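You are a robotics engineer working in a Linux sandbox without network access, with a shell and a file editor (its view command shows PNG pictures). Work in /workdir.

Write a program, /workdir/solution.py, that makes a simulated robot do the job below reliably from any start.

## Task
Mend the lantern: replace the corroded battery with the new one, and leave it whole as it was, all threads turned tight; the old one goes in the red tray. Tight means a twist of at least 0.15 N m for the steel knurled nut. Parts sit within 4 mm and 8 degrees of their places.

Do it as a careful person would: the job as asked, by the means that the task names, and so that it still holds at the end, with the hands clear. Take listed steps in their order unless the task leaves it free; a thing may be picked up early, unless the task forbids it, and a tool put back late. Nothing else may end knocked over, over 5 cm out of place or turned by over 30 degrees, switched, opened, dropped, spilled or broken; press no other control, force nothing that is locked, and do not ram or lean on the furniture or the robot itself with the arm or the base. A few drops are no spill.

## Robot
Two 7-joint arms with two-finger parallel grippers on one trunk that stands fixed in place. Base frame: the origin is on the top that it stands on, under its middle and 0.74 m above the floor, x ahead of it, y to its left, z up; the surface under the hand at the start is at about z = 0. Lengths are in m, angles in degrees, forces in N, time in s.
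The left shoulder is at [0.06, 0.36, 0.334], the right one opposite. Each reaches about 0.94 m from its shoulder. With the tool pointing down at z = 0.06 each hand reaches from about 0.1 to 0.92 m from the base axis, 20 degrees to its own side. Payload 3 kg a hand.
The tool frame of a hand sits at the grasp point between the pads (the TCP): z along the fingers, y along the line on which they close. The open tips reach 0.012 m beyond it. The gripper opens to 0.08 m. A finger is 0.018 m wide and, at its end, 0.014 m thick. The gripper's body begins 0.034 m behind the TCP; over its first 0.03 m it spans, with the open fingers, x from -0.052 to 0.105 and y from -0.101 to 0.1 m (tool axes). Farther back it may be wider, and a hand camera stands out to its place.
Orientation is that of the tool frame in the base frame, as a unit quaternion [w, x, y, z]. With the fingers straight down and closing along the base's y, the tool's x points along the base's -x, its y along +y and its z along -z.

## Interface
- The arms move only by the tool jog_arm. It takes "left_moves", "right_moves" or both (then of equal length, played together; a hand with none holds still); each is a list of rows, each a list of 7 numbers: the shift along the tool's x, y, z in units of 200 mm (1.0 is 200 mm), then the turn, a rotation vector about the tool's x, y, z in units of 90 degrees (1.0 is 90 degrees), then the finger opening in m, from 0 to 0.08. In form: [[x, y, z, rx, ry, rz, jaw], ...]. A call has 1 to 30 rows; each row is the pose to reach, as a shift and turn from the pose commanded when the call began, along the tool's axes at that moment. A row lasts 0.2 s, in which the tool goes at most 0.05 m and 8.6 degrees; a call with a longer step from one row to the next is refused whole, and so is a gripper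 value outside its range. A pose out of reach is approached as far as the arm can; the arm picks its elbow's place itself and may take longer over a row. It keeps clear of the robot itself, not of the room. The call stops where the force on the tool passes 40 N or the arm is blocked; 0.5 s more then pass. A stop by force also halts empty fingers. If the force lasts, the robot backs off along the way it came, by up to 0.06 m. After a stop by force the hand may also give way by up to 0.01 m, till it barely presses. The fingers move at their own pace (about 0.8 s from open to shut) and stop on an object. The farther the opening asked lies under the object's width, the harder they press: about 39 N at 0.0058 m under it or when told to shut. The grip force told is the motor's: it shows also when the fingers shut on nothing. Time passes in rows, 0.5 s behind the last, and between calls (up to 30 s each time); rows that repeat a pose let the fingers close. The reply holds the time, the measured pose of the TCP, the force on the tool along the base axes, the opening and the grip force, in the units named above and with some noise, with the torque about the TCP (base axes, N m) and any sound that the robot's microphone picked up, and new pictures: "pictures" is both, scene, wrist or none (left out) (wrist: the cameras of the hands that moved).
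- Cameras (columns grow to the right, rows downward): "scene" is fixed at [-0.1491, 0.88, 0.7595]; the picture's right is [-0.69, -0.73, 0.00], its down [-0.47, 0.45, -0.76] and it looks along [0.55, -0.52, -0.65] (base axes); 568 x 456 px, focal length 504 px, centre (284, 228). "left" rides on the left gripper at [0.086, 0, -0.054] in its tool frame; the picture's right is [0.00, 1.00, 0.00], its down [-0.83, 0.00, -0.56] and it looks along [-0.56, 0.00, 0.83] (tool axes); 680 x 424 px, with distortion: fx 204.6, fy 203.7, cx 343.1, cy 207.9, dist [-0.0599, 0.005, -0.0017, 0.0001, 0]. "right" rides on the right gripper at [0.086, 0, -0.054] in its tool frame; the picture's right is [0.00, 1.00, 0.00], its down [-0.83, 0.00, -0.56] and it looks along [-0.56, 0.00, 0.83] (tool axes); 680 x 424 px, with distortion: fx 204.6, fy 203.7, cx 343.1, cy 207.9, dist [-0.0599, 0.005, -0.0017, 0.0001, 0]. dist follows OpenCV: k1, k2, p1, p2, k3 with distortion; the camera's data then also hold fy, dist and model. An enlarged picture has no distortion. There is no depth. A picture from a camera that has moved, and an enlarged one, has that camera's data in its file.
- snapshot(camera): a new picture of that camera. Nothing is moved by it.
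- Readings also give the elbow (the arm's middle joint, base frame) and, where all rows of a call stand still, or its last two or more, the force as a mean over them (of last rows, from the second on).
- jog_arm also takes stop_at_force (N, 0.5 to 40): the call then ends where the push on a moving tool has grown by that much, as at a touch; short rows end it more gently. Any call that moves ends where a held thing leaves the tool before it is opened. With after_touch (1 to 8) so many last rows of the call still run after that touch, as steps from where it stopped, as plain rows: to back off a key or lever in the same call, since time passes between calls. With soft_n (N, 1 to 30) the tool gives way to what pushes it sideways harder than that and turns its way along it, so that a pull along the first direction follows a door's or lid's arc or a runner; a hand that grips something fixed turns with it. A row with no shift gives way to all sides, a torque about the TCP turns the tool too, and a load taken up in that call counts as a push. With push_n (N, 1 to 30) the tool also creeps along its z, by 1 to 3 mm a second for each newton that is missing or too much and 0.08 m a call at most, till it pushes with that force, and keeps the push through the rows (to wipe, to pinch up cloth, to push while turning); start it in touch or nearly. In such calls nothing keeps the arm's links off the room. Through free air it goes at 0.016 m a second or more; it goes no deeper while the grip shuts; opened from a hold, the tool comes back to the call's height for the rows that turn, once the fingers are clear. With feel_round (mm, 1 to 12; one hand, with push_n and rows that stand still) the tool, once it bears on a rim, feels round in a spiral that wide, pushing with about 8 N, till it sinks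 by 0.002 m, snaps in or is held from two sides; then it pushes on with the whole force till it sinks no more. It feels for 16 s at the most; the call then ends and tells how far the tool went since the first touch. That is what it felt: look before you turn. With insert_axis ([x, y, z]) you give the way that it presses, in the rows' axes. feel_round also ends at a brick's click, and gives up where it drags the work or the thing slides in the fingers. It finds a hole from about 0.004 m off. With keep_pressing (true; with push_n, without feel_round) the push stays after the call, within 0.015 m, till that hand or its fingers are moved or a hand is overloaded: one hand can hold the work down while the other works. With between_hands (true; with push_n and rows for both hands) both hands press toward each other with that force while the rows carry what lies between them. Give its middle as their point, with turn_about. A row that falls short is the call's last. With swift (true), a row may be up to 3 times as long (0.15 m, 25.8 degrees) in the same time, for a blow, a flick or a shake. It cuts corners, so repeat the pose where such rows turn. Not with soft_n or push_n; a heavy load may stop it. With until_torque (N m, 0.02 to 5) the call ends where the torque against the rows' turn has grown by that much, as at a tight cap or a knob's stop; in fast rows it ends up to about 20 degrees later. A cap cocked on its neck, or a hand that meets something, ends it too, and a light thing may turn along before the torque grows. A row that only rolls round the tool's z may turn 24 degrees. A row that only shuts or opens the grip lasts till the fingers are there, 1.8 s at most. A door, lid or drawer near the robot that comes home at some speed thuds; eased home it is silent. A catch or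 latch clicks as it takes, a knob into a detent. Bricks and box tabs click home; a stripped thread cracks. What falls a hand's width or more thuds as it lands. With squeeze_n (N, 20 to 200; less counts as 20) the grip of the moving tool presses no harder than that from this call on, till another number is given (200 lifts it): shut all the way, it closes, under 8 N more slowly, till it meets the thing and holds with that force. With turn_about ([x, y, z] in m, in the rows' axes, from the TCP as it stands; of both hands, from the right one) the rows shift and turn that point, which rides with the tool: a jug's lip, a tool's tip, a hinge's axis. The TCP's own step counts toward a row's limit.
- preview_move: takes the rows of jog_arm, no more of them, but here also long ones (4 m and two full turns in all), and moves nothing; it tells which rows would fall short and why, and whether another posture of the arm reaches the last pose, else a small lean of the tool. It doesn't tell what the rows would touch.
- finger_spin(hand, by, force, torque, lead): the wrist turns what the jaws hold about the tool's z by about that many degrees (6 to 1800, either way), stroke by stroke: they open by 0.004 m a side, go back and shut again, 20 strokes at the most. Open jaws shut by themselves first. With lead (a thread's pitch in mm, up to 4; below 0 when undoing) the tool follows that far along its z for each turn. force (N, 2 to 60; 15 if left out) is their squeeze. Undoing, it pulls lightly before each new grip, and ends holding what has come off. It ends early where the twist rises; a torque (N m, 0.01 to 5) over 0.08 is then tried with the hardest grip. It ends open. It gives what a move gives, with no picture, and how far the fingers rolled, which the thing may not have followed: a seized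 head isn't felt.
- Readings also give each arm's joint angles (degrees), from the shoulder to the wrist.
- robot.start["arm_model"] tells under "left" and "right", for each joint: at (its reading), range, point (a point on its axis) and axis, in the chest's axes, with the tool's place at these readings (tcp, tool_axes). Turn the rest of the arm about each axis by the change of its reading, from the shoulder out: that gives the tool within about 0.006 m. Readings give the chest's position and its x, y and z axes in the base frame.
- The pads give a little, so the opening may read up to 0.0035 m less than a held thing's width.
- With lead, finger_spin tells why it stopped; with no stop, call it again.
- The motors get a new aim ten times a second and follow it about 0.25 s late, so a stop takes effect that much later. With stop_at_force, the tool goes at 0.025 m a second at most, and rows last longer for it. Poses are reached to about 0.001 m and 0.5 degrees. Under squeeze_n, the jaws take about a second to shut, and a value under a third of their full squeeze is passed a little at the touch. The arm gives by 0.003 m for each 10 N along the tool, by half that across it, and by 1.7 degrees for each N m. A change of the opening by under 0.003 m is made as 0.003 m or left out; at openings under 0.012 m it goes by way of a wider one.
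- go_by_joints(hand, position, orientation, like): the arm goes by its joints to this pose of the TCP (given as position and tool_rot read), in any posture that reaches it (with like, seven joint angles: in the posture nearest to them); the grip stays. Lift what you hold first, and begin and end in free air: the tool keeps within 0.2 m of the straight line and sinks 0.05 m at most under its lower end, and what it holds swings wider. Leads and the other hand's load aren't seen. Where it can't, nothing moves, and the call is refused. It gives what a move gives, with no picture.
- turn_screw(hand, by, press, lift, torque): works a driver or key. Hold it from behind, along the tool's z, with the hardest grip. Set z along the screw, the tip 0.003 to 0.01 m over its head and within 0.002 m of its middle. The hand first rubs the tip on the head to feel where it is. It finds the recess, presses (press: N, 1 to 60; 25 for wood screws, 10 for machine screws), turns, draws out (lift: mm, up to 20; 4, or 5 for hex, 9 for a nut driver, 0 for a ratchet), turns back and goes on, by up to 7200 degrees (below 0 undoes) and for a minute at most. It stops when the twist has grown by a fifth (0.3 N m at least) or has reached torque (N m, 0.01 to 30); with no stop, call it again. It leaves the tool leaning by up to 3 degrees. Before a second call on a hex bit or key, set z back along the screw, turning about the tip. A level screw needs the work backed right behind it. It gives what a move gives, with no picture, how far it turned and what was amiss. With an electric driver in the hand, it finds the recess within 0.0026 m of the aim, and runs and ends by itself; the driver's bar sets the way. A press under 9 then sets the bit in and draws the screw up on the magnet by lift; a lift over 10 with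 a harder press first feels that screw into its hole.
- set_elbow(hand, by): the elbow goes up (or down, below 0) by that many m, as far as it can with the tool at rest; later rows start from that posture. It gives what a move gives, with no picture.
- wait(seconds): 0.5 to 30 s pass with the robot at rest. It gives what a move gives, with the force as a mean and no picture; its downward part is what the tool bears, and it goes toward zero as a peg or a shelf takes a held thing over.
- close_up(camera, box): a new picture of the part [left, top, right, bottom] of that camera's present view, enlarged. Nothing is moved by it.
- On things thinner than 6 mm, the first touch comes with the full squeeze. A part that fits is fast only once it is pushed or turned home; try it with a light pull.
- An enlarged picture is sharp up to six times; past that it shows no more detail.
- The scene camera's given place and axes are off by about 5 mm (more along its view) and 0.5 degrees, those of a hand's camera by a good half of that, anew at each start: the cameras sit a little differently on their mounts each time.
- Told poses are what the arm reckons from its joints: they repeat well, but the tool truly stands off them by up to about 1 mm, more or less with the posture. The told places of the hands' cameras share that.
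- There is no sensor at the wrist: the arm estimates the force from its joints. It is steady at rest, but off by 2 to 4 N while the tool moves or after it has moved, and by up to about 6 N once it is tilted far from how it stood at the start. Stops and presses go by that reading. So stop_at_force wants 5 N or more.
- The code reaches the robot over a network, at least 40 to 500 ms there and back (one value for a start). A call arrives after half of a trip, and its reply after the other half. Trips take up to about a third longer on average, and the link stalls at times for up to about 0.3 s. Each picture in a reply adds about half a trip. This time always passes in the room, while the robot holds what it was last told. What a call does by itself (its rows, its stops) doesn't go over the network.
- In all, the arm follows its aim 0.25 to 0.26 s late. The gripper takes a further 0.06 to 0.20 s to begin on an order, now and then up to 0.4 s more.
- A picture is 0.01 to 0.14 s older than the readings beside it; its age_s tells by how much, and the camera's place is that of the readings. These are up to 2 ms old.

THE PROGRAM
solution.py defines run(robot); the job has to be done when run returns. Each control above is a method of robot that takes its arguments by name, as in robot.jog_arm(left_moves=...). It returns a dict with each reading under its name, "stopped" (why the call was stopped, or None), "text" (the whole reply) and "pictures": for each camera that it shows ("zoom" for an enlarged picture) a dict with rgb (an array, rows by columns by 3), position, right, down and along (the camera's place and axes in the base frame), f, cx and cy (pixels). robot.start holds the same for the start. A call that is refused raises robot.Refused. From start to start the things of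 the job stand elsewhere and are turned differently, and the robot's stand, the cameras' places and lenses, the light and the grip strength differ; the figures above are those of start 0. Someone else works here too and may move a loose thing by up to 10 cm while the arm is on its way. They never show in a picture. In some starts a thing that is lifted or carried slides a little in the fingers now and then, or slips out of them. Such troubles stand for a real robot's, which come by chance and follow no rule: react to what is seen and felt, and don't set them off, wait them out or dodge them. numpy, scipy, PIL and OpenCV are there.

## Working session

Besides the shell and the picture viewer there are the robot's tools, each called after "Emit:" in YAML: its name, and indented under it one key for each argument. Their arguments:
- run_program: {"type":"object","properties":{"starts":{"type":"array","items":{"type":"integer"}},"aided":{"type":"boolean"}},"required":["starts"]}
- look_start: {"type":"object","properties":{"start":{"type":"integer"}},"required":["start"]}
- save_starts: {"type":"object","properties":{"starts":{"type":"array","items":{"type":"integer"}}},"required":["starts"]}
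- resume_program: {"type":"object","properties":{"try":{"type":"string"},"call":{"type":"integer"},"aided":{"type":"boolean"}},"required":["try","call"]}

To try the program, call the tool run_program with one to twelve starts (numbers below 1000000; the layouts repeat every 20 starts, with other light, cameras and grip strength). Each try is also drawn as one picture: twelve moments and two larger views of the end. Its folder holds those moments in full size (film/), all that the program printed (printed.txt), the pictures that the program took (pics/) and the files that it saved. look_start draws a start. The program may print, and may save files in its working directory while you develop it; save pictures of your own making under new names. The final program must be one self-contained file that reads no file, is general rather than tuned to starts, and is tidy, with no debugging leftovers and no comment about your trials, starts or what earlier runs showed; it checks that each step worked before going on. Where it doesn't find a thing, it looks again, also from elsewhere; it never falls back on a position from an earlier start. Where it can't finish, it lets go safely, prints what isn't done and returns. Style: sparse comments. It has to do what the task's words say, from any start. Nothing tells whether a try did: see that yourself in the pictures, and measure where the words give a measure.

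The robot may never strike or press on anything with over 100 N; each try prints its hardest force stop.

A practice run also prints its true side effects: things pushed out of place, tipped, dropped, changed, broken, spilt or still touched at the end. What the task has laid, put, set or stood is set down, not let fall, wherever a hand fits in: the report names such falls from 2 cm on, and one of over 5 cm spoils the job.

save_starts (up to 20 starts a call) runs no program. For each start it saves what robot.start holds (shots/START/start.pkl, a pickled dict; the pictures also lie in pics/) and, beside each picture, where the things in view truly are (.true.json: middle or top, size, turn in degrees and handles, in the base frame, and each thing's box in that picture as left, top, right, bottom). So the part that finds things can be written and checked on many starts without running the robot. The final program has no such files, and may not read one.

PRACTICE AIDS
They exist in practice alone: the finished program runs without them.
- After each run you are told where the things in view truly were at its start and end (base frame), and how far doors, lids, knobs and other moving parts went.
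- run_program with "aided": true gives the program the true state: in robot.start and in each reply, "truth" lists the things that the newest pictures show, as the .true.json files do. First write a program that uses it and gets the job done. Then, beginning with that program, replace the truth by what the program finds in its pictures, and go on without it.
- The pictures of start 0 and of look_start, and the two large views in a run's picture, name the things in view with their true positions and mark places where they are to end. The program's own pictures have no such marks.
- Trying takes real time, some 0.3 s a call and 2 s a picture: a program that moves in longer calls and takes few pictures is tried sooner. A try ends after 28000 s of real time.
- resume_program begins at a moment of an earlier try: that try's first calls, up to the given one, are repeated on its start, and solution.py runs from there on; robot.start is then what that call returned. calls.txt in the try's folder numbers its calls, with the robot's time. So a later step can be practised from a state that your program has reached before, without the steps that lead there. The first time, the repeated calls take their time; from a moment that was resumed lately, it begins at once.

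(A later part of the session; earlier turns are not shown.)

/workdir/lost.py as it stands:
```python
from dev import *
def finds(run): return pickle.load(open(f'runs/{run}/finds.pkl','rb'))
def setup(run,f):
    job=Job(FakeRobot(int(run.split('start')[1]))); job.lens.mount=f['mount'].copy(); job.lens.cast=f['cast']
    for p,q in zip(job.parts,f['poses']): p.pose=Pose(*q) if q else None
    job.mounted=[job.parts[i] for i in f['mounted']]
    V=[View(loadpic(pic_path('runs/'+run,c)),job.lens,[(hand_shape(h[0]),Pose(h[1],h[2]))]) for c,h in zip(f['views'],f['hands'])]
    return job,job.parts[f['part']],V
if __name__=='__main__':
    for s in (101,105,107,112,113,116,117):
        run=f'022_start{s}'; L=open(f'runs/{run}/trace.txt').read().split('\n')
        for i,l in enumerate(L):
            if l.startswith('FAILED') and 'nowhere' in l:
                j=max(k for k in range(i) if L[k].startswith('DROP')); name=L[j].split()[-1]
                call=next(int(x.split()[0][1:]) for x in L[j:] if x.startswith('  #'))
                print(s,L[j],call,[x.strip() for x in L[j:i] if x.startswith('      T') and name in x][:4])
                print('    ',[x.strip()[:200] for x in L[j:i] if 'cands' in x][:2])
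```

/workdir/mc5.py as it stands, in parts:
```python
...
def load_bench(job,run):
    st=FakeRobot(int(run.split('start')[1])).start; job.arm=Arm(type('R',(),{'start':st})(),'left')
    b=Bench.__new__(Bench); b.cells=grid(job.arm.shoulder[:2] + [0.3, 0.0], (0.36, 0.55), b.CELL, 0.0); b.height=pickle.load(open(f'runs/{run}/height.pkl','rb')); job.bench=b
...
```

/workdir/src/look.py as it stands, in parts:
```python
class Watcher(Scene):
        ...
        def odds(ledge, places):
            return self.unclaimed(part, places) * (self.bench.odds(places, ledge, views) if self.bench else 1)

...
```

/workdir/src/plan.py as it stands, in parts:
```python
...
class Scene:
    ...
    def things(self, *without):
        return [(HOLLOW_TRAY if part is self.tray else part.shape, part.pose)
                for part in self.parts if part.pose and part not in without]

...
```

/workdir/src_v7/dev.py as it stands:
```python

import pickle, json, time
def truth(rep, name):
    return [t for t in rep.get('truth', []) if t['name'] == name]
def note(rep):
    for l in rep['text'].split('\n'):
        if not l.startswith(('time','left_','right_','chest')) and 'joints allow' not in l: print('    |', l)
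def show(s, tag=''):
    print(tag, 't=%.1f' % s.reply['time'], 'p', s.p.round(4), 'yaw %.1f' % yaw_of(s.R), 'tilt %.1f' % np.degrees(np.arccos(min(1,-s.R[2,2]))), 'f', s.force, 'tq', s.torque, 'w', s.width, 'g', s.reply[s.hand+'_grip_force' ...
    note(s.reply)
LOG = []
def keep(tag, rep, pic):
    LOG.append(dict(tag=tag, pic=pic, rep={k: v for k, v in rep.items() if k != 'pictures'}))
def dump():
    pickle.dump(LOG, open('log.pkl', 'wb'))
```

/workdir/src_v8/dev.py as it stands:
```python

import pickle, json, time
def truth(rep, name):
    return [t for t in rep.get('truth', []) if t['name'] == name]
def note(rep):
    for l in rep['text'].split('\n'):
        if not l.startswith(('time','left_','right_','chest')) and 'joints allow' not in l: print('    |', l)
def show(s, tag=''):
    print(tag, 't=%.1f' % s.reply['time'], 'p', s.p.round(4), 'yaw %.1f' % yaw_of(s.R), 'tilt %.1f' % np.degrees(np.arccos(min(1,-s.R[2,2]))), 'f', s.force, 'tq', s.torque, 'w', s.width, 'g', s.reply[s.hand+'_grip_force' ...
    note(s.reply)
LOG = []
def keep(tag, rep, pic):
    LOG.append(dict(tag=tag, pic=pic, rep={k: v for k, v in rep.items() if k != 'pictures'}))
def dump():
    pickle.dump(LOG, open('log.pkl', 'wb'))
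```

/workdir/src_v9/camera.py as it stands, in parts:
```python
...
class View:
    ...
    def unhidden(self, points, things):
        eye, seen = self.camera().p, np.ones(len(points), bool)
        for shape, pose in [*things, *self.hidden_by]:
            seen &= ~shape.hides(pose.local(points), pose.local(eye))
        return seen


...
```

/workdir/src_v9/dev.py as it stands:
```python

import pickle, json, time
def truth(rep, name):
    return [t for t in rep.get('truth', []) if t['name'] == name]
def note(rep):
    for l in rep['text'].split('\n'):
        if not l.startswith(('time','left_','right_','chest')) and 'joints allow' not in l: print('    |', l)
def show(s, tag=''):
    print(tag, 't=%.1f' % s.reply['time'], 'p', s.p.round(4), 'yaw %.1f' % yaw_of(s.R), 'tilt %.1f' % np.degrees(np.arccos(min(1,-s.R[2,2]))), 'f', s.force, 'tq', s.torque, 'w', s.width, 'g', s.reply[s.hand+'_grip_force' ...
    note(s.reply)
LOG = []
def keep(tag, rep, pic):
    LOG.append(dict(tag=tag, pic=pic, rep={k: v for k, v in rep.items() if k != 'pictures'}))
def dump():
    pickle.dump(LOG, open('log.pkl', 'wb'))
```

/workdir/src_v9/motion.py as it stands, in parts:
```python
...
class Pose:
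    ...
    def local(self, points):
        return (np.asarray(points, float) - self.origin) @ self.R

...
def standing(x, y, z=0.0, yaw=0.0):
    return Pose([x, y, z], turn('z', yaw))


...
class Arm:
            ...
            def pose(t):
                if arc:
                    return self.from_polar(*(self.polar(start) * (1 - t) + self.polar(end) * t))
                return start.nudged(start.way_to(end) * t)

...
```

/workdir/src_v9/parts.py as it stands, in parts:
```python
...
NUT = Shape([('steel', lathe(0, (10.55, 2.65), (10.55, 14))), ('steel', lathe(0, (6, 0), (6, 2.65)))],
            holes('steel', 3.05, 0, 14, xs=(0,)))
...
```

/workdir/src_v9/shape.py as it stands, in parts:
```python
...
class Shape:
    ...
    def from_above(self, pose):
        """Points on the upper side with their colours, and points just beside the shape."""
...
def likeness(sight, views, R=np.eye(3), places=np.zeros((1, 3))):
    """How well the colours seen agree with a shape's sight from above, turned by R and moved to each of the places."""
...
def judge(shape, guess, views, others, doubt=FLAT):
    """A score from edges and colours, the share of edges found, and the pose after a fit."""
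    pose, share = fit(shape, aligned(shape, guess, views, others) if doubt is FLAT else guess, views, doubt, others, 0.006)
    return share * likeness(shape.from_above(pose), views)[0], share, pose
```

```bash
cd /workdir && grep -n -A12 "^def setup\|^def finds\|^def load_bench" lost.py mc*.py | cut -c1-220 | head -50; head -3 mc5.py lost.py | cut -c1-200
cat > t42.py <<'EOF'
from t24 import *
def probe(run,i):
    f=finds(run)[i]; job,part,V=setup(run,f); load_bench(job,run)
    T=[t for tt in f['truth'] for t in tt if 'nut' in t['name'] and t['centre'][2]>0.13 and abs(job.body.pose.local(t['centre'])[0])<0.03]
    if not T or part not in job.nuts: return
    c=np.array(T[0]['centre']); pose=standing(*c[:2],0.131); others=job.things(part)
    s,sh,p=judge(NUT,pose,V,others)
    sight=NUT.from_above(p)
    print(run,f['call'],f['half'][0],'x %.0f'%(job.body.pose.local(c)[0]*1000),'score %.2f share %.2f'%(s,sh),'like',[round(float(likeness(sight,[v])[0]*1.3),2) for v in V],'shown',[round(float(v.unhidden(sight[0],others).mean()),2) for v in V],'odds',job.bench.odds(pose.p[None],0,V))
for run in ('045_start230','045_start231','045_start232','045_start236'):
    n=0
    for i,f in enumerate(finds(run)):
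        if f['call']>20 and f['half'][0]==0.13 and n<4: n+=1; probe(run,i)
EOF
python3 t42.py
```

```text
lost.py:2:def finds(run): return pickle.load(open(f'runs/{run}/finds.pkl','rb'))
lost.py:3:def setup(run,f):
lost.py-4-    job=Job(FakeRobot(int(run.split('start')[1]))); job.lens.mount=f['mount'].copy(); job.lens.cast=f['cast']
lost.py-5-    for p,q in zip(job.parts,f['poses']): p.pose=Pose(*q) if q else None
lost.py-6-    job.mounted=[job.parts[i] for i in f['mounted']]
lost.py-7-    V=[View(loadpic(pic_path('runs/'+run,c)),job.lens,[(hand_shape(h[0]),Pose(h[1],h[2]))]) for c,h in zip(f['views'],f['hands'])]
lost.py-8-    return job,job.parts[f['part']],V
lost.py-9-if __name__=='__main__':
lost.py-10-    for s in (101,105,107,112,113,116,117):
lost.py-11-        run=f'022_start{s}'; L=open(f'runs/{run}/trace.txt').read().split('\n')
lost.py-12-        for i,l in enumerate(L):
lost.py-13-            if l.startswith('FAILED') and 'nowhere' in l:
lost.py-14-                j=max(k for k in range(i) if L[k].startswith('DROP')); name=L[j].split()[-1]
lost.py-15-                call=next(int(x.split()[0][1:]) for x in L[j:] if x.startswith('  #'))
--
mc5.py:6:def load_bench(job,run):
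mc5.py-7-    st=FakeRobot(int(run.split('start')[1])).start; job.arm=Arm(type('R',(),{'start':st})(),'left')
mc5.py-8-    b=Bench.__new__(Bench); b.cells=grid(job.arm.shoulder[:2] + [0.3, 0.0], (0.36, 0.55), b.CELL, 0.0); b.height=pickle.load(open(f'runs/{run}/height.pkl','rb')); job.bench=b
mc5.py-9-ORDER=['BODY','BATTERY','BRIDGE','HOOD','HANDLE','NUT','NUT','BATTERY','HOLLOW_TRAY']
mc5.py-10-def states(run):
mc5.py-11-    F=pickle.load(open(f'runs/{run}/fits.pkl','rb')); out={}
mc5.py-12-    for f in F:
mc5.py-13-        if f['by'] not in('see','sight') or len(f['others'])!=8 or f['out'][0][2]>0.003 or f['shape'] in('TRAY',): continue
mc5.py-14-        names=[o[0] for o in f['others']]
mc5.py-15-        ks=[k for k in range(1,8) if ORDER[k]==f['shape'] and ORDER[:k]+ORDER[k+1:]==names]
mc5.py-16-        if not ks or ks[-1]==1: continue
mc5.py-17-        k=ks[-1]; poses=[(p,R) for _,p,R in f['others']]; poses.insert(k,f['out'])
mc5.py-18-        m=tuple(i for i in range(1,8) if np.linalg.norm((poses[i][0]-poses[0][0])[:2])<0.05)
==> mc5.py <==
from lost import *
import sys, dev
from multiprocessing import Pool

==> lost.py <==
from dev import *
def finds(run): return pickle.load(open(f'runs/{run}/finds.pkl','rb'))
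def setup(run,f):
045_start230 117 0.13 x -12 score 0.21 share 0.80 like [0.59, 0.08, 0.19] shown [1.0, 1.0, 0.12] odds [0.5]
045_start230 199 0.13 x -12 score 0.20 share 0.70 like [0.66, 0.21, 0.07] shown [0.9, 1.0, 0.0] odds [0.5]
045_start230 238 0.13 x -12 score 0.18 share 0.74 like [0.49, 0.11, 0.19] shown [1.0, 1.0, 0.11] odds [0.5]
045_start230 319 0.13 x -12 score 0.18 share 0.70 like [0.6, 0.18, 0.05] shown [0.89, 1.0, 0.0] odds [0.5]
045_start231 340 0.13 x 11 score 0.20 share 0.54 like [0.69, 0.2, 0.35] shown [0.89, 0.13, 1.0] odds [0.5]
045_start231 413 0.13 x 11 score 0.21 share 0.57 like [0.67, 0.05, 0.5] shown [0.67, 0.01, 1.0] odds [0.5]
045_start231 452 0.13 x 11 score 0.20 share 0.54 like [0.69, 0.21, 0.35] shown [0.89, 0.16, 1.0] odds [0.5]
045_start231 525 0.13 x 11 score 0.22 share 0.56 like [0.68, 0.05, 0.53] shown [0.69, 0.01, 1.0] odds [0.5]
045_start232 116 0.13 x -18 score 0.38 share 0.68 like [0.86, 0.46, 0.49] shown [1.0, 1.0, 0.42] odds [0.5]
045_start232 393 0.13 x 11 score 0.40 share 0.87 like [0.7, 0.25, 0.56] shown [0.8, 0.22, 1.0] odds [0.5]
045_start232 473 0.13 x 11 score 0.28 share 0.82 like [0.43, 0.06, 0.65] shown [0.47, 0.04, 1.0] odds [0.5]
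045_start232 505 0.13 x 10 score 0.36 share 0.87 like [0.65, 0.26, 0.46] shown [0.77, 0.19, 1.0] odds [0.5]
045_start236 339 0.13 x 14 score 0.33 share 0.64 like [0.9, 0.45, 0.35] shown [0.99, 0.45, 1.0] odds [0.5]
045_start236 458 0.13 x -16 score 0.26 share 0.68 like [0.64, 0.21, 0.4] shown [1.0, 1.0, 0.3] odds [0.5]
045_start236 533 0.13 x -16 score 0.20 share 0.69 like [0.5, 0.29, 0.15] shown [0.98, 1.0, 0.06] odds [0.5]
```

```bash
cd /workdir && ./build.sh trace.py
```

```text
1794 solution.py
```

Emit:
run_program:
  starts: [260,261,262,263,264,265,266,267,268,269,270,271]

```text
start 260: the program ran to its end; ended at 1104 s after 476 calls; force stops 0; side effects: none; picture: runs/046_start260/film.png
truly, at the start (base frame, m): orange lantern middle [0.285, 0.407, 0.074], turned -96.0 degrees; new battery middle [0.262, 0.219, 0.053], turned -92.0 degrees; lantern hood middle [0.308, 0.405, 0.101], turned -96.0 degrees; lantern handle middle [0.308, 0.405, 0.147], turned -96.0 degrees; steel knurled nut middle [0.313, 0.447, 0.138], turned -96.0 degrees; steel knurled nut middle [0.304, 0.362, 0.138], turned -96.0 degrees; scrap tray top [0.312, 0.608, 0.004], turned -81.0 degrees; leaflet middle [0.546, 0.417, 0.133], turned -90.0 degrees; red tray middle [0.312, 0.608, 0.015], turned -81.0 degrees; leaflet middle [0.582, -0.12, 0.133], turned -90.0 degrees; long valve cover middle [0.398, 0.03, 0.007], turned -90.0 degrees; red bolt carton middle [0.408, 0.284, 0.01], turned -98.0 degrees; rubber valve cap middle [0.283, 0.094, 0.006], turned -90.0 degrees; rubber valve cap middle [0.283, 0.048, 0.006], turned -90.0 degrees
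truly, at the end (base frame, m): orange lantern middle [0.285, 0.408, 0.074], turned -96.0 degrees; new battery middle [0.308, 0.406, 0.058], turned -97.0 degrees; contact bridge middle [0.309, 0.405, 0.111], turned -96.0 degrees; lantern hood middle [0.308, 0.406, 0.101], turned -96.0 degrees; lantern handle middle [0.308, 0.406, 0.147], turned -96.0 degrees; steel knurled nut middle [0.313, 0.448, 0.138], turned 106.0 degrees; steel knurled nut middle [0.304, 0.363, 0.138], turned 87.0 degrees; corroded battery middle [0.313, 0.607, 0.057], turned -75.0 degrees; scrap tray top [0.312, 0.608, 0.004], turned -81.0 degrees; leaflet middle [0.546, 0.417, 0.133], turned -90.0 degrees; red bolt carton middle [0.408, 0.284, 0.01], turned -98.0 degrees; plate pack middle [0.371, -0.416, 0.06], turned -90.0 degrees; plate pack middle [0.371, -0.478, 0.06], turned -90.0 degrees; red tray middle [0.312, 0.608, 0.015], turned -81.0 degrees; plate pack middle [0.265, -0.416, 0.06], turned -90.0 degrees; plate pack middle [0.265, -0.478, 0.06], turned -90.0 degrees
truly, parts that move: flat brown box inner wall turns from 90 (shut) to 0 (open) degrees: 0 at the start, 0 to 0 on the way, 0 at the end; flat brown box right front ear turns from 90 (shut) to 0 (open) degrees: -0 at the start, -0 to -0 on the way, -0 at the end; flat brown box wall top turns from 90 (shut) to 0 (open) degrees: -0 at the start, -0 to -0 on the way, -0 at the end; flat brown box front wall turns from 90 (shut) to 0 (open) degrees: -0 at the start, -0 to -0 on the way, -0 at the end; flat brown box right side turns from 90 (shut) to 0 (open) degrees: -0 at the start, -0 to -0 on the way, -0 at the end; flat brown box back wall turns from 90 (shut) to 0 (open) degrees: -0 at the start, -0 to -0 on the way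, -0 at the end; flat brown box left front ear turns from 90 (shut) to 0 (open) degrees: -0 at the start, -0 to -0 on the way, -0 at the end; flat brown box left side turns from 90 (shut) to 0 (open) degrees: -0 at the start, -0 to -0 on the way, -0 at the end
t=1104 calls=476

start 261: the program ran to its end; ended at 982 s after 487 calls; force stops 0; side effects: none; picture: runs/046_start261/film.png
truly, at the start (base frame, m): orange lantern middle [0.231, 0.4, 0.074], turned -83.0 degrees; new battery middle [0.337, 0.326, 0.053], turned -90.0 degrees; lantern hood middle [0.254, 0.403, 0.101], turned -83.0 degrees; lantern handle middle [0.254, 0.403, 0.147], turned -83.0 degrees; steel knurled nut middle [0.249, 0.446, 0.138], turned -83.0 degrees; steel knurled nut middle [0.259, 0.36, 0.138], turned -83.0 degrees; scrap tray top [0.236, 0.641, 0.004], turned -67.0 degrees; leaflet middle [0.582, -0.12, 0.133], turned -90.0 degrees; long valve cover middle [0.398, 0.03, 0.007], turned -90.0 degrees; refilled battery middle [0.298, -0.12, 0.058], turned -90.0 degrees; rubber valve cap middle [0.283, 0.002, 0.006], turned -90.0 degrees; rubber valve cap middle [0.283, 0.048, 0.006], turned -90.0 degrees; rubber valve cap middle [0.283, 0.094, 0.006], turned -90.0 degrees; red bolt carton middle [0.408, 0.284, 0.01], turned -98.0 degrees; red tray middle [0.236, 0.641, 0.015], turned -67.0 degrees; rubber valve cap middle [0.233, 0.002, 0.006], turned -90.0 degrees
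truly, at the end (base frame, m): orange lantern middle [0.231, 0.402, 0.074], turned -83.0 degrees; new battery middle [0.254, 0.405, 0.058], turned -84.0 degrees; contact bridge middle [0.254, 0.405, 0.111], turned -83.0 degrees; lantern hood middle [0.253, 0.405, 0.101], turned -83.0 degrees; lantern handle middle [0.255, 0.404, 0.147], turned -83.0 degrees; steel knurled nut middle [0.249, 0.447, 0.138], turned 122.0 degrees; steel knurled nut middle [0.259, 0.362, 0.138], turned 125.0 degrees; corroded battery middle [0.238, 0.639, 0.057], turned -75.0 degrees; red bolt carton middle [0.408, 0.284, 0.01], turned -98.0 degrees; plate pack middle [0.371, -0.416, 0.06], turned -90.0 degrees; plate pack middle [0.371, -0.478, 0.06], turned -90.0 degrees; plate pack middle [0.265, -0.416, 0.06], turned -90.0 degrees; plate pack middle [0.265, -0.478, 0.06], turned -90.0 degrees; leaflet middle [0.607, 0.409, 0.133], turned -94.0 degrees; red tray middle [0.236, 0.641, 0.015], turned -67.0 degrees; drying board middle [0.318, -0.478, 0.01], turned -90.0 degrees
truly, parts that move: flat brown box inner wall turns from 90 (shut) to 0 (open) degrees: 0 at the start, 0 to 0 on the way, 0 at the end; flat brown box right front ear turns from 90 (shut) to 0 (open) degrees: -0 at the start, -0 to -0 on the way, -0 at the end; flat brown box wall top turns from 90 (shut) to 0 (open) degrees: -0 at the start, -0 to -0 on the way, -0 at the end; flat brown box front wall turns from 90 (shut) to 0 (open) degrees: -0 at the start, -0 to -0 on the way, -0 at the end; flat brown box right side turns from 90 (shut) to 0 (open) degrees: -0 at the start, -0 to -0 on the way, -0 at the end
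t=982 calls=487

start 262: the program ran to its end; ended at 1219 s after 534 calls; force stops 0; side effects: none; picture: runs/046_start262/film.png
truly, at the start (base frame, m): orange lantern middle [0.247, 0.388, 0.074], turned -49.0 degrees; new battery middle [0.257, 0.217, 0.053], turned -125.0 degrees; lantern hood middle [0.264, 0.403, 0.101], turned -49.0 degrees; lantern handle middle [0.264, 0.403, 0.147], turned -49.0 degrees; steel knurled nut middle [0.236, 0.436, 0.138], turned -49.0 degrees; steel knurled nut middle [0.293, 0.371, 0.138], turned -49.0 degrees; scrap tray top [0.225, 0.575, 0.004], turned -121.0 degrees; leaflet middle [0.581, 0.401, 0.133], turned -100.0 degrees; leaflet middle [0.582, -0.12, 0.133], turned -90.0 degrees; red bolt carton middle [0.408, 0.284, 0.01], turned -98.0 degrees; red tray middle [0.225, 0.575, 0.015], turned -121.0 degrees; long valve cover middle [0.398, 0.03, 0.007], turned -90.0 degrees
truly, at the end (base frame, m): orange lantern middle [0.248, 0.39, 0.074], turned -49.0 degrees; new battery middle [0.265, 0.404, 0.058], turned -49.0 degrees; lantern hood middle [0.265, 0.404, 0.101], turned -49.0 degrees; lantern handle middle [0.265, 0.403, 0.147], turned -49.0 degrees; steel knurled nut middle [0.237, 0.437, 0.138], turned 147.0 degrees; steel knurled nut middle [0.293, 0.372, 0.138], turned -69.0 degrees; corroded battery middle [0.235, 0.588, 0.057], turned -62.0 degrees; red tray middle [0.225, 0.575, 0.015], turned -121.0 degrees; red bolt carton middle [0.408, 0.284, 0.01], turned -98.0 degrees; plate pack middle [0.371, -0.416, 0.06], turned -90.0 degrees; plate pack middle [0.371, -0.478, 0.06], turned -90.0 degrees; leaflet middle [0.581, 0.401, 0.133], turned -100.0 degrees;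 plate pack middle [0.265, -0.416, 0.06], turned -90.0 degrees; plate pack middle [0.265, -0.478, 0.06], turned -90.0 degrees; drying board middle [0.318, -0.478, 0.01], turned -90.0 degrees
truly, parts that move: flat brown box inner wall turns from 90 (shut) to 0 (open) degrees: 0 at the start, 0 to 0 on the way, 0 at the end; flat brown box right front ear turns from 90 (shut) to 0 (open) degrees: -0 at the start, -0 to -0 on the way, -0 at the end; flat brown box wall top turns from 90 (shut) to 0 (open) degrees: -0 at the start, -0 to -0 on the way, -0 at the end; flat brown box front wall turns from 90 (shut) to 0 (open) degrees: -0 at the start, -0 to -0 on the way, -0 at the end; flat brown box right side turns from 90 (shut) to 0 (open) degrees: -0 at the start, -0 to -0 on the way, -0 at the end
!! #315 the nut is not between the fingers
t=1219 calls=534

start 263: the program ran to its end; ended at 1212 s after 537 calls; force stops 1, the hardest at 40 N; side effects: none; picture: runs/046_start263/film.png
truly, at the start (base frame, m): orange lantern middle [0.268, 0.379, 0.074], turned -82.0 degrees; new battery middle [0.321, 0.265, 0.053], turned -101.0 degrees; lantern hood middle [0.29, 0.383, 0.101], turned -82.0 degrees; lantern handle middle [0.29, 0.382, 0.147], turned -82.0 degrees; steel knurled nut middle [0.284, 0.425, 0.138], turned -82.0 degrees; steel knurled nut middle [0.297, 0.34, 0.138], turned -82.0 degrees; scrap tray top [0.209, 0.582, 0.004], turned -97.0 degrees; leaflet middle [0.582, -0.12, 0.133], turned -90.0 degrees; leaflet middle [0.55, 0.368, 0.133], turned -92.0 degrees; long valve cover middle [0.398, 0.03, 0.007], turned -90.0 degrees; red tray middle [0.209, 0.582, 0.015], turned -97.0 degrees; refilled battery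 middle [0.298, -0.12, 0.058], turned -90.0 degrees
truly, at the end (base frame, m): orange lantern middle [0.267, 0.381, 0.074], turned -81.0 degrees; new battery middle [0.289, 0.383, 0.058], turned -81.0 degrees; lantern hood middle [0.29, 0.383, 0.101], turned -82.0 degrees; lantern handle middle [0.29, 0.383, 0.147], turned -81.0 degrees; steel knurled nut middle [0.283, 0.427, 0.138], turned -29.0 degrees; steel knurled nut middle [0.297, 0.342, 0.138], turned 81.0 degrees; corroded battery middle [0.224, 0.595, 0.057], turned -77.0 degrees; scrap tray top [0.209, 0.582, 0.004], turned -97.0 degrees; leaflet middle [0.55, 0.368, 0.133], turned -92.0 degrees; red bolt carton middle [0.408, 0.284, 0.01], turned -98.0 degrees; plate pack middle [0.371, -0.416, 0.06], turned -90.0 degrees; plate pack middle [0.371, -0.478, 0.06], turned -90.0 degrees; plate pack middle [0.265, -0.416, 0.06], turned -90.0 degrees; plate pack middle [0.265, -0.478, 0.06], turned -90.0 degrees; red tray middle [0.209, 0.582, 0.015], turned -97.0 degrees; drying board middle [0.318, -0.478, 0.01], turned -90.0 degrees
truly, parts that move: flat brown box inner wall turns from 90 (shut) to 0 (open) degrees: 0 at the start, 0 to 0 on the way, 0 at the end; flat brown box right front ear turns from 90 (shut) to 0 (open) degrees: -0 at the start, -0 to -0 on the way, -0 at the end; flat brown box wall top turns from 90 (shut) to 0 (open) degrees: -0 at the start, -0 to -0 on the way, -0 at the end; flat brown box front wall turns from 90 (shut) to 0 (open) degrees: -0 at the start, -0 to -0 on the way, -0 at the end; flat brown box right side turns from 90 (shut) to 0 (open) degrees: -0 at the start, -0 to -0 on the way, -0 at the end
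!! #105 stopped in row 7 (left hand): the force on the tool passed i
!! #205 stopped in row 5 (left hand): the held thing left the tool; 
!! #319 the handle is not between the fingers
t=1212 calls=537

start 264: the program ran to its end; ended at 1216 s after 492 calls; force stops 0; side effects: none; picture: runs/046_start264/film.png
truly, at the start (base frame, m): orange lantern middle [0.288, 0.418, 0.074], turned -99.0 degrees; new battery middle [0.325, 0.298, 0.053], turned -60.0 degrees; lantern hood middle [0.311, 0.415, 0.101], turned -99.0 degrees; lantern handle middle [0.311, 0.415, 0.147], turned -99.0 degrees; steel knurled nut middle [0.317, 0.457, 0.138], turned -99.0 degrees; steel knurled nut middle [0.305, 0.372, 0.138], turned -99.0 degrees; scrap tray top [0.338, 0.589, 0.004], turned -122.0 degrees; leaflet middle [0.582, -0.12, 0.133], turned -90.0 degrees; red tray middle [0.338, 0.589, 0.015], turned -122.0 degrees; long valve cover middle [0.398, 0.03, 0.007], turned -90.0 degrees; leaflet middle [0.613, 0.321, 0.133], turned -89.0 degrees
truly, at the end (base frame, m): orange lantern middle [0.289, 0.418, 0.074], turned -98.0 degrees; new battery middle [0.312, 0.415, 0.058], turned -99.0 degrees; lantern hood middle [0.312, 0.414, 0.101], turned -99.0 degrees; lantern handle middle [0.312, 0.415, 0.147], turned -98.0 degrees; steel knurled nut middle [0.318, 0.457, 0.138], turned 104.0 degrees; steel knurled nut middle [0.305, 0.372, 0.138], turned -49.0 degrees; corroded battery middle [0.338, 0.586, 0.057], turned -90.0 degrees; scrap tray top [0.338, 0.589, 0.004], turned -122.0 degrees; red bolt carton middle [0.408, 0.284, 0.01], turned -98.0 degrees; red tray middle [0.338, 0.589, 0.015], turned -122.0 degrees; plate pack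 middle [0.371, -0.416, 0.06], turned -90.0 degrees; leaflet middle [0.613, 0.321, 0.133], turned -89.0 degrees; plate pack middle [0.371, -0.478, 0.06], turned -90.0 degrees; plate pack middle [0.265, -0.416, 0.06], turned -90.0 degrees; plate pack middle [0.265, -0.478, 0.06], turned -90.0 degrees; drying board middle [0.318, -0.478, 0.01], turned -90.0 degrees
truly, parts that move: flat brown box inner wall turns from 90 (shut) to 0 (open) degrees: 0 at the start, 0 to 0 on the way, 0 at the end; flat brown box right front ear turns from 90 (shut) to 0 (open) degrees: -0 at the start, -0 to -0 on the way, -0 at the end; flat brown box wall top turns from 90 (shut) to 0 (open) degrees: -0 at the start, -0 to -0 on the way, -0 at the end; flat brown box front wall turns from 90 (shut) to 0 (open) degrees: -0 at the start, -0 to -0 on the way, -0 at the end; flat brown box left front ear turns from 90 (shut) to 0 (open) degrees: -0 at the start, -0 to -0 on the way, -0 at the end; flat brown box left side turns from 90 (shut) to 0 (open) degrees: -0 at the start, -0 to -0 on the way, -0 at the end; flat brown box right side turns from 90 (shut) to 0 (open) degrees: -0 at the start, -0 to -0 on the way, -0 at the end
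!! #274 the hood is not where it was
t=1216 calls=492

start 265: the program ran to its end; ended at 1116 s after 501 calls; force stops 0; side effects: none; picture: runs/046_start265/film.png
truly, at the start (base frame, m): orange lantern middle [0.239, 0.361, 0.074], turned -105.0 degrees; new battery middle [0.211, 0.244, 0.053], turned -85.0 degrees; lantern hood middle [0.261, 0.354, 0.101], turned -105.0 degrees; lantern handle middle [0.261, 0.354, 0.147], turned -105.0 degrees; steel knurled nut middle [0.273, 0.396, 0.138], turned -105.0 degrees; steel knurled nut middle [0.25, 0.313, 0.138], turned -105.0 degrees; scrap tray top [0.202, 0.636, 0.004], turned -86.0 degrees; leaflet middle [0.576, 0.425, 0.133], turned -81.0 degrees; leaflet middle [0.582, -0.12, 0.133], turned -90.0 degrees; long valve cover middle [0.398, 0.03, 0.007], turned -90.0 degrees; red bolt carton middle [0.408, 0.284, 0.01], turned -98.0 degrees; refilled battery middle [0.298, -0.12, 0.058], turned -90.0 degrees; rubber valve cap middle [0.283, 0.048, 0.006], turned -90.0 degrees; rubber valve cap middle [0.283, 0.002, 0.006], turned -90.0 degrees; rubber valve cap middle [0.283, 0.094, 0.006], turned -90.0 degrees
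truly, at the end (base frame, m): orange lantern middle [0.238, 0.361, 0.074], turned -105.0 degrees; new battery middle [0.261, 0.355, 0.058], turned -106.0 degrees; lantern hood middle [0.261, 0.355, 0.101], turned -106.0 degrees; lantern handle middle [0.26, 0.355, 0.147], turned -105.0 degrees; steel knurled nut middle [0.272, 0.396, 0.138], turned 66.0 degrees; steel knurled nut middle [0.249, 0.313, 0.138], turned 141.0 degrees; corroded battery middle [0.214, 0.634, 0.057], turned -75.0 degrees; scrap tray top [0.202, 0.636, 0.004], turned -86.0 degrees; red bolt carton middle [0.408, 0.284, 0.01], turned -98.0 degrees; plate pack middle [0.371, -0.416, 0.06], turned -90.0 degrees; plate pack middle [0.371, -0.478, 0.06], turned -90.0 degrees; leaflet middle [0.576, 0.425, 0.133], turned -81.0 degrees; plate pack middle [0.265, -0.416, 0.06], turned -90.0 degrees; plate pack middle [0.265, -0.478, 0.06], turned -90.0 degrees; rubber valve cap middle [0.283, 0.094, 0.006], turned -90.0 degrees; rubber valve cap middle [0.233, 0.094, 0.006], turned -90.0 degrees
truly, parts that move: flat brown box inner wall turns from 90 (shut) to 0 (open) degrees: 0 at the start, 0 to 0 on the way, 0 at the end; flat brown box right front ear turns from 90 (shut) to 0 (open) degrees: -0 at the start, -0 to -0 on the way, -0 at the end; flat brown box wall top turns from 90 (shut) to 0 (open) degrees: -0 at the start, -0 to -0 on the way, -0 at the end; flat brown box front wall turns from 90 (shut) to 0 (open) degrees: -0 at the start, -0 to -0 on the way, -0 at the end; flat brown box right side turns from 90 (shut) to 0 (open) degrees: -0 at the start, -0 to -0 on the way, -0 at the end; flat brown box left front ear turns from 90 (shut) to 0 (open) degrees: -0 at the start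, -0 to -0 on the way, -0 at the end
!! #180 stopped in row 6 (left hand): the held thing left the tool; 
t=1116 calls=501

start 266: the program ran to its end; ended at 1281 s after 512 calls; force stops 0; side effects: none; picture: runs/046_start266/film.png
truly, at the start (base frame, m): orange lantern middle [0.271, 0.425, 0.074], turned -78.0 degrees; new battery middle [0.308, 0.284, 0.053], turned -105.0 degrees; lantern hood middle [0.294, 0.43, 0.101], turned -78.0 degrees; lantern handle middle [0.294, 0.43, 0.147], turned -78.0 degrees; steel knurled nut middle [0.284, 0.472, 0.138], turned -78.0 degrees; steel knurled nut middle [0.303, 0.388, 0.138], turned -78.0 degrees; scrap tray top [0.227, 0.601, 0.004], turned -122.0 degrees; leaflet middle [0.584, 0.364, 0.133], turned -80.0 degrees; leaflet middle [0.582, -0.12, 0.133], turned -90.0 degrees; red tray middle [0.227, 0.601, 0.015], turned -122.0 degrees; long valve cover middle [0.398, 0.03, 0.007], turned -90.0 degrees; red bolt carton middle [0.408, 0.284, 0.01], turned -98.0 degrees; blue gauge carton middle [0.368, 0.82, 0.01], turned -86.0 degrees; rubber valve cap middle [0.283, 0.094, 0.006], turned -90.0 degrees; rubber valve cap middle [0.283, 0.048, 0.006], turned -90.0 degrees; refilled battery middle [0.298, -0.12, 0.058], turned -90.0 degrees
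truly, at the end (base frame, m): orange lantern middle [0.271, 0.427, 0.074], turned -78.0 degrees; new battery middle [0.293, 0.432, 0.058], turned -78.0 degrees; contact bridge middle [0.292, 0.432, 0.111], turned -78.0 degrees; lantern hood middle [0.293, 0.432, 0.101], turned -78.0 degrees; lantern handle middle [0.292, 0.432, 0.147], turned -78.0 degrees; steel knurled nut middle [0.284, 0.474, 0.138], turned -73.0 degrees; steel knurled nut middle [0.302, 0.39, 0.138], turned -87.0 degrees; corroded battery middle [0.237, 0.615, 0.057], turned -60.0 degrees; scrap tray top [0.227, 0.601, 0.004], turned -122.0 degrees; leaflet middle [0.584, 0.364, 0.133], turned -80.0 degrees; red bolt carton middle [0.408, 0.284, 0.01], turned -98.0 degrees; plate pack middle [0.371, -0.416, 0.06], turned -90.0 degrees; red tray middle [0.227, 0.601, 0.015], turned -122.0 degrees; plate pack middle [0.371, -0.478, 0.06], turned -90.0 degrees; plate pack middle [0.265, -0.416, 0.06], turned -90.0 degrees; plate pack middle [0.265, -0.478, 0.06], turned -90.0 degrees
truly, parts that move: flat brown box inner wall turns from 90 (shut) to 0 (open) degrees: 0 at the start, 0 to 0 on the way, 0 at the end; flat brown box right front ear turns from 90 (shut) to 0 (open) degrees: -0 at the start, -0 to -0 on the way, -0 at the end; flat brown box wall top turns from 90 (shut) to 0 (open) degrees: -0 at the start, -0 to -0 on the way, -0 at the end; flat brown box front wall turns from 90 (shut) to 0 (open) degrees: -0 at the start, -0 to -0 on the way, -0 at the end; flat brown box right side turns from 90 (shut) to 0 (open) degrees: -0 at the start, -0 to -0 on the way, -0 at the end
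!! #375 the nut is not where it was
t=1281 calls=512

start 267: the program ran to its end; ended at 1019 s after 453 calls; force stops 0; side effects: none; picture: runs/046_start267/film.png
truly, at the start (base frame, m): orange lantern middle [0.265, 0.409, 0.074], turned -105.0 degrees; new battery middle [0.215, 0.207, 0.053], turned -133.0 degrees; lantern hood middle [0.287, 0.403, 0.101], turned -105.0 degrees; lantern handle middle [0.287, 0.403, 0.147], turned -105.0 degrees; steel knurled nut middle [0.298, 0.445, 0.138], turned -105.0 degrees; steel knurled nut middle [0.277, 0.362, 0.138], turned -105.0 degrees; scrap tray top [0.333, 0.61, 0.004], turned -111.0 degrees; leaflet middle [0.582, -0.12, 0.133], turned -90.0 degrees; long valve cover middle [0.398, 0.03, 0.007], turned -90.0 degrees; leaflet middle [0.604, 0.444, 0.133], turned -83.0 degrees; refilled battery middle [0.298, -0.12, 0.058], turned -90.0 degrees; rubber valve cap middle [0.283, 0.048, 0.006], turned -90.0 degrees; rubber valve cap middle [0.283, 0.002, 0.006], turned -90.0 degrees; rubber valve cap middle [0.283, 0.094, 0.006], turned -90.0 degrees; red bolt carton middle [0.408, 0.284, 0.01], turned -98.0 degrees; rubber valve cap middle [0.233, 0.048, 0.006], turned -90.0 degrees
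truly, at the end (base frame, m): orange lantern middle [0.265, 0.411, 0.074], turned -104.0 degrees; new battery middle [0.288, 0.405, 0.058], turned -105.0 degrees; contact bridge middle [0.288, 0.406, 0.111], turned -105.0 degrees; lantern hood middle [0.288, 0.405, 0.101], turned -104.0 degrees; lantern handle middle [0.287, 0.405, 0.147], turned -104.0 degrees; steel knurled nut middle [0.298, 0.447, 0.138], turned 95.0 degrees; steel knurled nut middle [0.277, 0.363, 0.138], turned 96.0 degrees; corroded battery middle [0.334, 0.608, 0.057], turned -90.0 degrees; red bolt carton middle [0.408, 0.284, 0.01], turned -98.0 degrees; plate pack middle [0.371, -0.416, 0.06], turned -90.0 degrees; plate pack middle [0.371, -0.478, 0.06], turned -90.0 degrees; leaflet middle [0.604, 0.444, 0.133], turned -83.0 degrees; plate pack middle [0.265, -0.416, 0.06], turned -90.0 degrees; red tray middle [0.333, 0.61, 0.015], turned -111.0 degrees; plate pack middle [0.265, -0.478, 0.06], turned -90.0 degrees; drying board middle [0.318, -0.478, 0.01], turned -90.0 degrees
truly, parts that move: flat brown box inner wall turns from 90 (shut) to 0 (open) degrees: 0 at the start, 0 to 0 on the way, 0 at the end; flat brown box right front ear turns from 90 (shut) to 0 (open) degrees: -0 at the start, -0 to -0 on the way, -0 at the end; flat brown box wall top turns from 90 (shut) to 0 (open) degrees: -0 at the start, -0 to -0 on the way, -0 at the end; flat brown box front wall turns from 90 (shut) to 0 (open) degrees: -0 at the start, -0 to -0 on the way, -0 at the end; flat brown box right side turns from 90 (shut) to 0 (open) degrees: -0 at the start, -0 to -0 on the way, -0 at the end; flat brown box left front ear turns from 90 (shut) to 0 (open) degrees: -0 at the start, -0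 to -0 on the way, -0 at the end
t=1019 calls=453

start 268: the program ran to its end; ended at 1179 s after 578 calls; force stops 0; side effects: none; picture: runs/046_start268/film.png
truly, at the start (base frame, m): orange lantern middle [0.296, 0.421, 0.074], turned -79.0 degrees; new battery middle [0.202, 0.277, 0.053], turned -124.0 degrees; lantern hood middle [0.319, 0.425, 0.101], turned -79.0 degrees; lantern handle middle [0.319, 0.425, 0.147], turned -79.0 degrees; steel knurled nut middle [0.311, 0.468, 0.138], turned -79.0 degrees; steel knurled nut middle [0.327, 0.383, 0.138], turned -79.0 degrees; scrap tray top [0.208, 0.607, 0.004], turned -90.0 degrees; leaflet middle [0.582, -0.12, 0.133], turned -90.0 degrees; long valve cover middle [0.398, 0.03, 0.007], turned -90.0 degrees; leaflet middle [0.608, 0.339, 0.133], turned -84.0 degrees; refilled battery middle [0.298, -0.12, 0.058], turned -90.0 degrees
truly, at the end (base frame, m): orange lantern middle [0.295, 0.422, 0.074], turned -79.0 degrees; new battery middle [0.318, 0.426, 0.058], turned -80.0 degrees; contact bridge middle [0.317, 0.427, 0.111], turned -79.0 degrees; lantern hood middle [0.318, 0.426, 0.101], turned -80.0 degrees; lantern handle middle [0.318, 0.426, 0.147], turned -79.0 degrees; steel knurled nut middle [0.31, 0.468, 0.138], turned 132.0 degrees; steel knurled nut middle [0.326, 0.384, 0.138], turned 11.0 degrees; corroded battery middle [0.218, 0.625, 0.057], turned -74.0 degrees; scrap tray top [0.208, 0.607, 0.004], turned -90.0 degrees; red bolt carton middle [0.408, 0.284, 0.01], turned -98.0 degrees; leaflet middle [0.608, 0.339, 0.133], turned -84.0 degrees; plate pack middle [0.371, -0.416, 0.06], turned -90.0 degrees; plate pack middle [0.371, -0.478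, 0.06], turned -90.0 degrees; plate pack middle [0.265, -0.416, 0.06], turned -90.0 degrees; plate pack middle [0.265, -0.478, 0.06], turned -90.0 degrees; red tray middle [0.208, 0.607, 0.015], turned -90.0 degrees
truly, parts that move: flat brown box inner wall turns from 90 (shut) to 0 (open) degrees: 0 at the start, 0 to 0 on the way, 0 at the end; flat brown box right front ear turns from 90 (shut) to 0 (open) degrees: -0 at the start, -0 to -0 on the way, -0 at the end; flat brown box wall top turns from 90 (shut) to 0 (open) degrees: -0 at the start, -0 to -0 on the way, -0 at the end; flat brown box front wall turns from 90 (shut) to 0 (open) degrees: -0 at the start, -0 to -0 on the way, -0 at the end; flat brown box right side turns from 90 (shut) to 0 (open) degrees: -0 at the start, -0 to -0 on the way, -0 at the end; flat brown box left front ear turns from 90 (shut) to 0 (open) degrees: -0 at the start, -0 to -0 on the way, -0 at the end
!! #243 stopped in row 3 (left hand): the held thing left the tool; 
!! #267 stopped in row 4 (left hand): the held thing left the tool; 
!! #324 the hand met something at the hood
!! #332 the hood is not where it was
t=1179 calls=578

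start 269: the program ran to its end; ended at 1131 s after 489 calls; force stops 0; side effects: none; picture: runs/046_start269/film.png
truly, at the start (base frame, m): orange lantern middle [0.265, 0.378, 0.074], turned -107.0 degrees; new battery middle [0.175, 0.246, 0.053], turned -67.0 degrees; lantern hood middle [0.287, 0.371, 0.101], turned -107.0 degrees; lantern handle middle [0.287, 0.371, 0.147], turned -107.0 degrees; steel knurled nut middle [0.3, 0.412, 0.138], turned -107.0 degrees; steel knurled nut middle [0.275, 0.33, 0.138], turned -107.0 degrees; scrap tray top [0.207, 0.583, 0.004], turned -84.0 degrees; leaflet middle [0.606, 0.428, 0.133], turned -93.0 degrees; leaflet middle [0.582, -0.12, 0.133], turned -90.0 degrees; long valve cover middle [0.398, 0.03, 0.007], turned -90.0 degrees; red bolt carton middle [0.408, 0.284, 0.01], turned -98.0 degrees; refilled battery middle [0.298, -0.12, 0.058], turned -90.0 degrees; rubber valve cap middle [0.283, 0.048, 0.006], turned -90.0 degrees; rubber valve cap middle [0.283, 0.094, 0.006], turned -90.0 degrees; rubber valve cap middle [0.283, 0.002, 0.006], turned -90.0 degrees; red tray middle [0.207, 0.583, 0.015], turned -84.0 degrees
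truly, at the end (base frame, m): orange lantern middle [0.264, 0.379, 0.074], turned -107.0 degrees; new battery middle [0.286, 0.372, 0.058], turned -108.0 degrees; lantern hood middle [0.286, 0.372, 0.101], turned -107.0 degrees; lantern handle middle [0.286, 0.372, 0.147], turned -107.0 degrees; steel knurled nut middle [0.299, 0.413, 0.138], turned 92.0 degrees; steel knurled nut middle [0.273, 0.331, 0.138], turned 74.0 degrees; corroded battery middle [0.224, 0.606, 0.057], turned -104.0 degrees; scrap tray top [0.207, 0.583, 0.004], turned -84.0 degrees; red bolt carton middle [0.408, 0.284, 0.01], turned -98.0 degrees; plate pack middle [0.371, -0.416, 0.06], turned -90.0 degrees; plate pack middle [0.371, -0.478, 0.06], turned -90.0 degrees; plate pack middle [0.265, -0.416, 0.06], turned -90.0 degrees; leaflet middle [0.606, 0.428, 0.133], turned -93.0 degrees; plate pack middle [0.265, -0.478, 0.06], turned -90.0 degrees; red tray middle [0.207, 0.583, 0.015], turned -84.0 degrees; drying board middle [0.318, -0.478, 0.01], turned -90.0 degrees
truly, parts that move: flat brown box inner wall turns from 90 (shut) to 0 (open) degrees: 0 at the start, 0 to 0 on the way, 0 at the end; flat brown box right front ear turns from 90 (shut) to 0 (open) degrees: -0 at the start, -0 to -0 on the way, -0 at the end; flat brown box wall top turns from 90 (shut) to 0 (open) degrees: -0 at the start, -0 to -0 on the way, -0 at the end
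t=1130 calls=489

start 270: the program ran to its end; ended at 1752 s after 709 calls; force stops 0; side effects: none; picture: runs/046_start270/film.png
truly, at the start (base frame, m): orange lantern middle [0.261, 0.389, 0.074], turned -69.0 degrees; new battery middle [0.297, 0.268, 0.053], turned -93.0 degrees; lantern hood middle [0.282, 0.397, 0.101], turned -69.0 degrees; lantern handle middle [0.282, 0.397, 0.147], turned -69.0 degrees; steel knurled nut middle [0.267, 0.438, 0.138], turned -69.0 degrees; steel knurled nut middle [0.297, 0.357, 0.138], turned -69.0 degrees; scrap tray top [0.275, 0.571, 0.004], turned -110.0 degrees; leaflet middle [0.582, -0.12, 0.133], turned -90.0 degrees; leaflet middle [0.591, 0.383, 0.133], turned -83.0 degrees; long valve cover middle [0.398, 0.03, 0.007], turned -90.0 degrees; red bolt carton middle [0.408, 0.284, 0.01], turned -98.0 degrees; red tray middle [0.275, 0.571, 0.015], turned -110.0 degrees; rubber valve cap middle [0.283, 0.094, 0.006], turned -90.0 degrees; rubber valve cap middle [0.283, 0.048, 0.006], turned -90.0 degrees; rubber valve cap middle [0.283, 0.002, 0.006], turned -90.0 degrees; refilled battery middle [0.298, -0.12, 0.058], turned -90.0 degrees
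truly, at the end (base frame, m): orange lantern middle [0.26, 0.389, 0.074], turned -70.0 degrees; lantern hood middle [0.282, 0.398, 0.101], turned -70.0 degrees; lantern handle middle [0.282, 0.397, 0.147], turned -70.0 degrees; steel knurled nut middle [0.267, 0.437, 0.138], turned -108.0 degrees; steel knurled nut middle [0.297, 0.357, 0.138], turned 141.0 degrees; corroded battery middle [0.284, 0.587, 0.057], turned -90.0 degrees; scrap tray top [0.275, 0.571, 0.004], turned -110.0 degrees; red bolt carton middle [0.408, 0.284, 0.01], turned -98.0 degrees; red tray middle [0.275, 0.571, 0.015], turned -110.0 degrees; leaflet middle [0.591, 0.383, 0.133], turned -83.0 degrees; plate pack middle [0.371, -0.416, 0.06], turned -90.0 degrees; plate pack middle [0.371, -0.478, 0.06], turned -90.0 degrees; plate pack middle [0.265, -0.416, 0.06], turned -90.0 degrees; plate pack middle [0.265, -0.478, 0.06], turned -90.0 degrees; drying board middle [0.318, -0.478, 0.01], turned -90.0 degrees; rubber valve cap middle [0.283, 0.094, 0.006], turned -90.0 degrees
truly, parts that move: flat brown box inner wall turns from 90 (shut) to 0 (open) degrees: 0 at the start, 0 to 0 on the way, 0 at the end; flat brown box right front ear turns from 90 (shut) to 0 (open) degrees: -0 at the start, -0 to -0 on the way, -0 at the end; flat brown box wall top turns from 90 (shut) to 0 (open) degrees: -0 at the start, -0 to -0 on the way, -0 at the end; flat brown box front wall turns from 90 (shut) to 0 (open) degrees: -0 at the start, -0 to -0 on the way, -0 at the end; flat brown box right side turns from 90 (shut) to 0 (open) degrees: -0 at the start, -0 to -0 on the way, -0 at the end; flat brown box left front ear turns from 90 (shut) to 0 (open) degrees: -0 at the start, -0 to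 -0 on the way, -0 at the end
!! #92 stopped in row 8 (left hand): the held thing left the tool; 
!! #140 the nut is not where it was
!! #333 the arm fell short
!! #483 the nut is not where it was
!! #503 the nut is not where it was
!! #551 the nut is not where it was
t=1752 calls=709

start 271: the program ran to its end; ended at 1062 s after 487 calls; force stops 0; side effects: none; picture: runs/046_start271/film.png
truly, at the start (base frame, m): orange lantern middle [0.287, 0.368, 0.074], turned -81.0 degrees; new battery middle [0.252, 0.224, 0.053], turned -111.0 degrees; lantern hood middle [0.31, 0.372, 0.101], turned -81.0 degrees; lantern handle middle [0.31, 0.372, 0.147], turned -81.0 degrees; steel knurled nut middle [0.303, 0.414, 0.138], turned -81.0 degrees; steel knurled nut middle [0.316, 0.329, 0.138], turned -81.0 degrees; scrap tray top [0.324, 0.636, 0.004], turned -121.0 degrees; leaflet middle [0.582, -0.12, 0.133], turned -90.0 degrees; leaflet middle [0.587, 0.407, 0.133], turned -96.0 degrees; red tray middle [0.324, 0.636, 0.015], turned -121.0 degrees; long valve cover middle [0.398, 0.03, 0.007], turned -90.0 degrees
truly, at the end (base frame, m): orange lantern middle [0.287, 0.37, 0.074], turned -81.0 degrees; new battery middle [0.31, 0.374, 0.058], turned -81.0 degrees; contact bridge middle [0.309, 0.375, 0.111], turned -81.0 degrees; lantern hood middle [0.309, 0.374, 0.101], turned -81.0 degrees; lantern handle middle [0.309, 0.373, 0.147], turned -81.0 degrees; steel knurled nut middle [0.302, 0.417, 0.138], turned 115.0 degrees; steel knurled nut middle [0.316, 0.332, 0.138], turned 133.0 degrees; corroded battery middle [0.324, 0.634, 0.057], turned -75.0 degrees; red bolt carton middle [0.408, 0.284, 0.01], turned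 -98.0 degrees; leaflet middle [0.587, 0.407, 0.133], turned -96.0 degrees; plate pack middle [0.371, -0.416, 0.06], turned -90.0 degrees; plate pack middle [0.371, -0.478, 0.06], turned -90.0 degrees; plate pack middle [0.265, -0.416, 0.06], turned -90.0 degrees; plate pack middle [0.265, -0.478, 0.06], turned -90.0 degrees; red tray middle [0.324, 0.636, 0.015], turned -121.0 degrees; drying board middle [0.318, -0.478, 0.01], turned -90.0 degrees
truly, parts that move: flat brown box inner wall turns from 90 (shut) to 0 (open) degrees: 0 at the start, 0 to 0 on the way, 0 at the end; flat brown box right front ear turns from 90 (shut) to 0 (open) degrees: -0 at the start, -0 to -0 on the way, -0 at the end; flat brown box wall top turns from 90 (shut) to 0 (open) degrees: -0 at the start, -0 to -0 on the way, -0 at the end; flat brown box front wall turns from 90 (shut) to 0 (open) degrees: -0 at the start, -0 to -0 on the way, -0 at the end; flat brown box right side turns from 90 (shut) to 0 (open) degrees: -0 at the start, -0 to -0 on the way, -0 at the end; flat brown box left front ear turns from 90 (shut) to 0 (open) degrees: -0 at the start, -0 to -0 on the way, -0 at the end
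t=1062 calls=487
```

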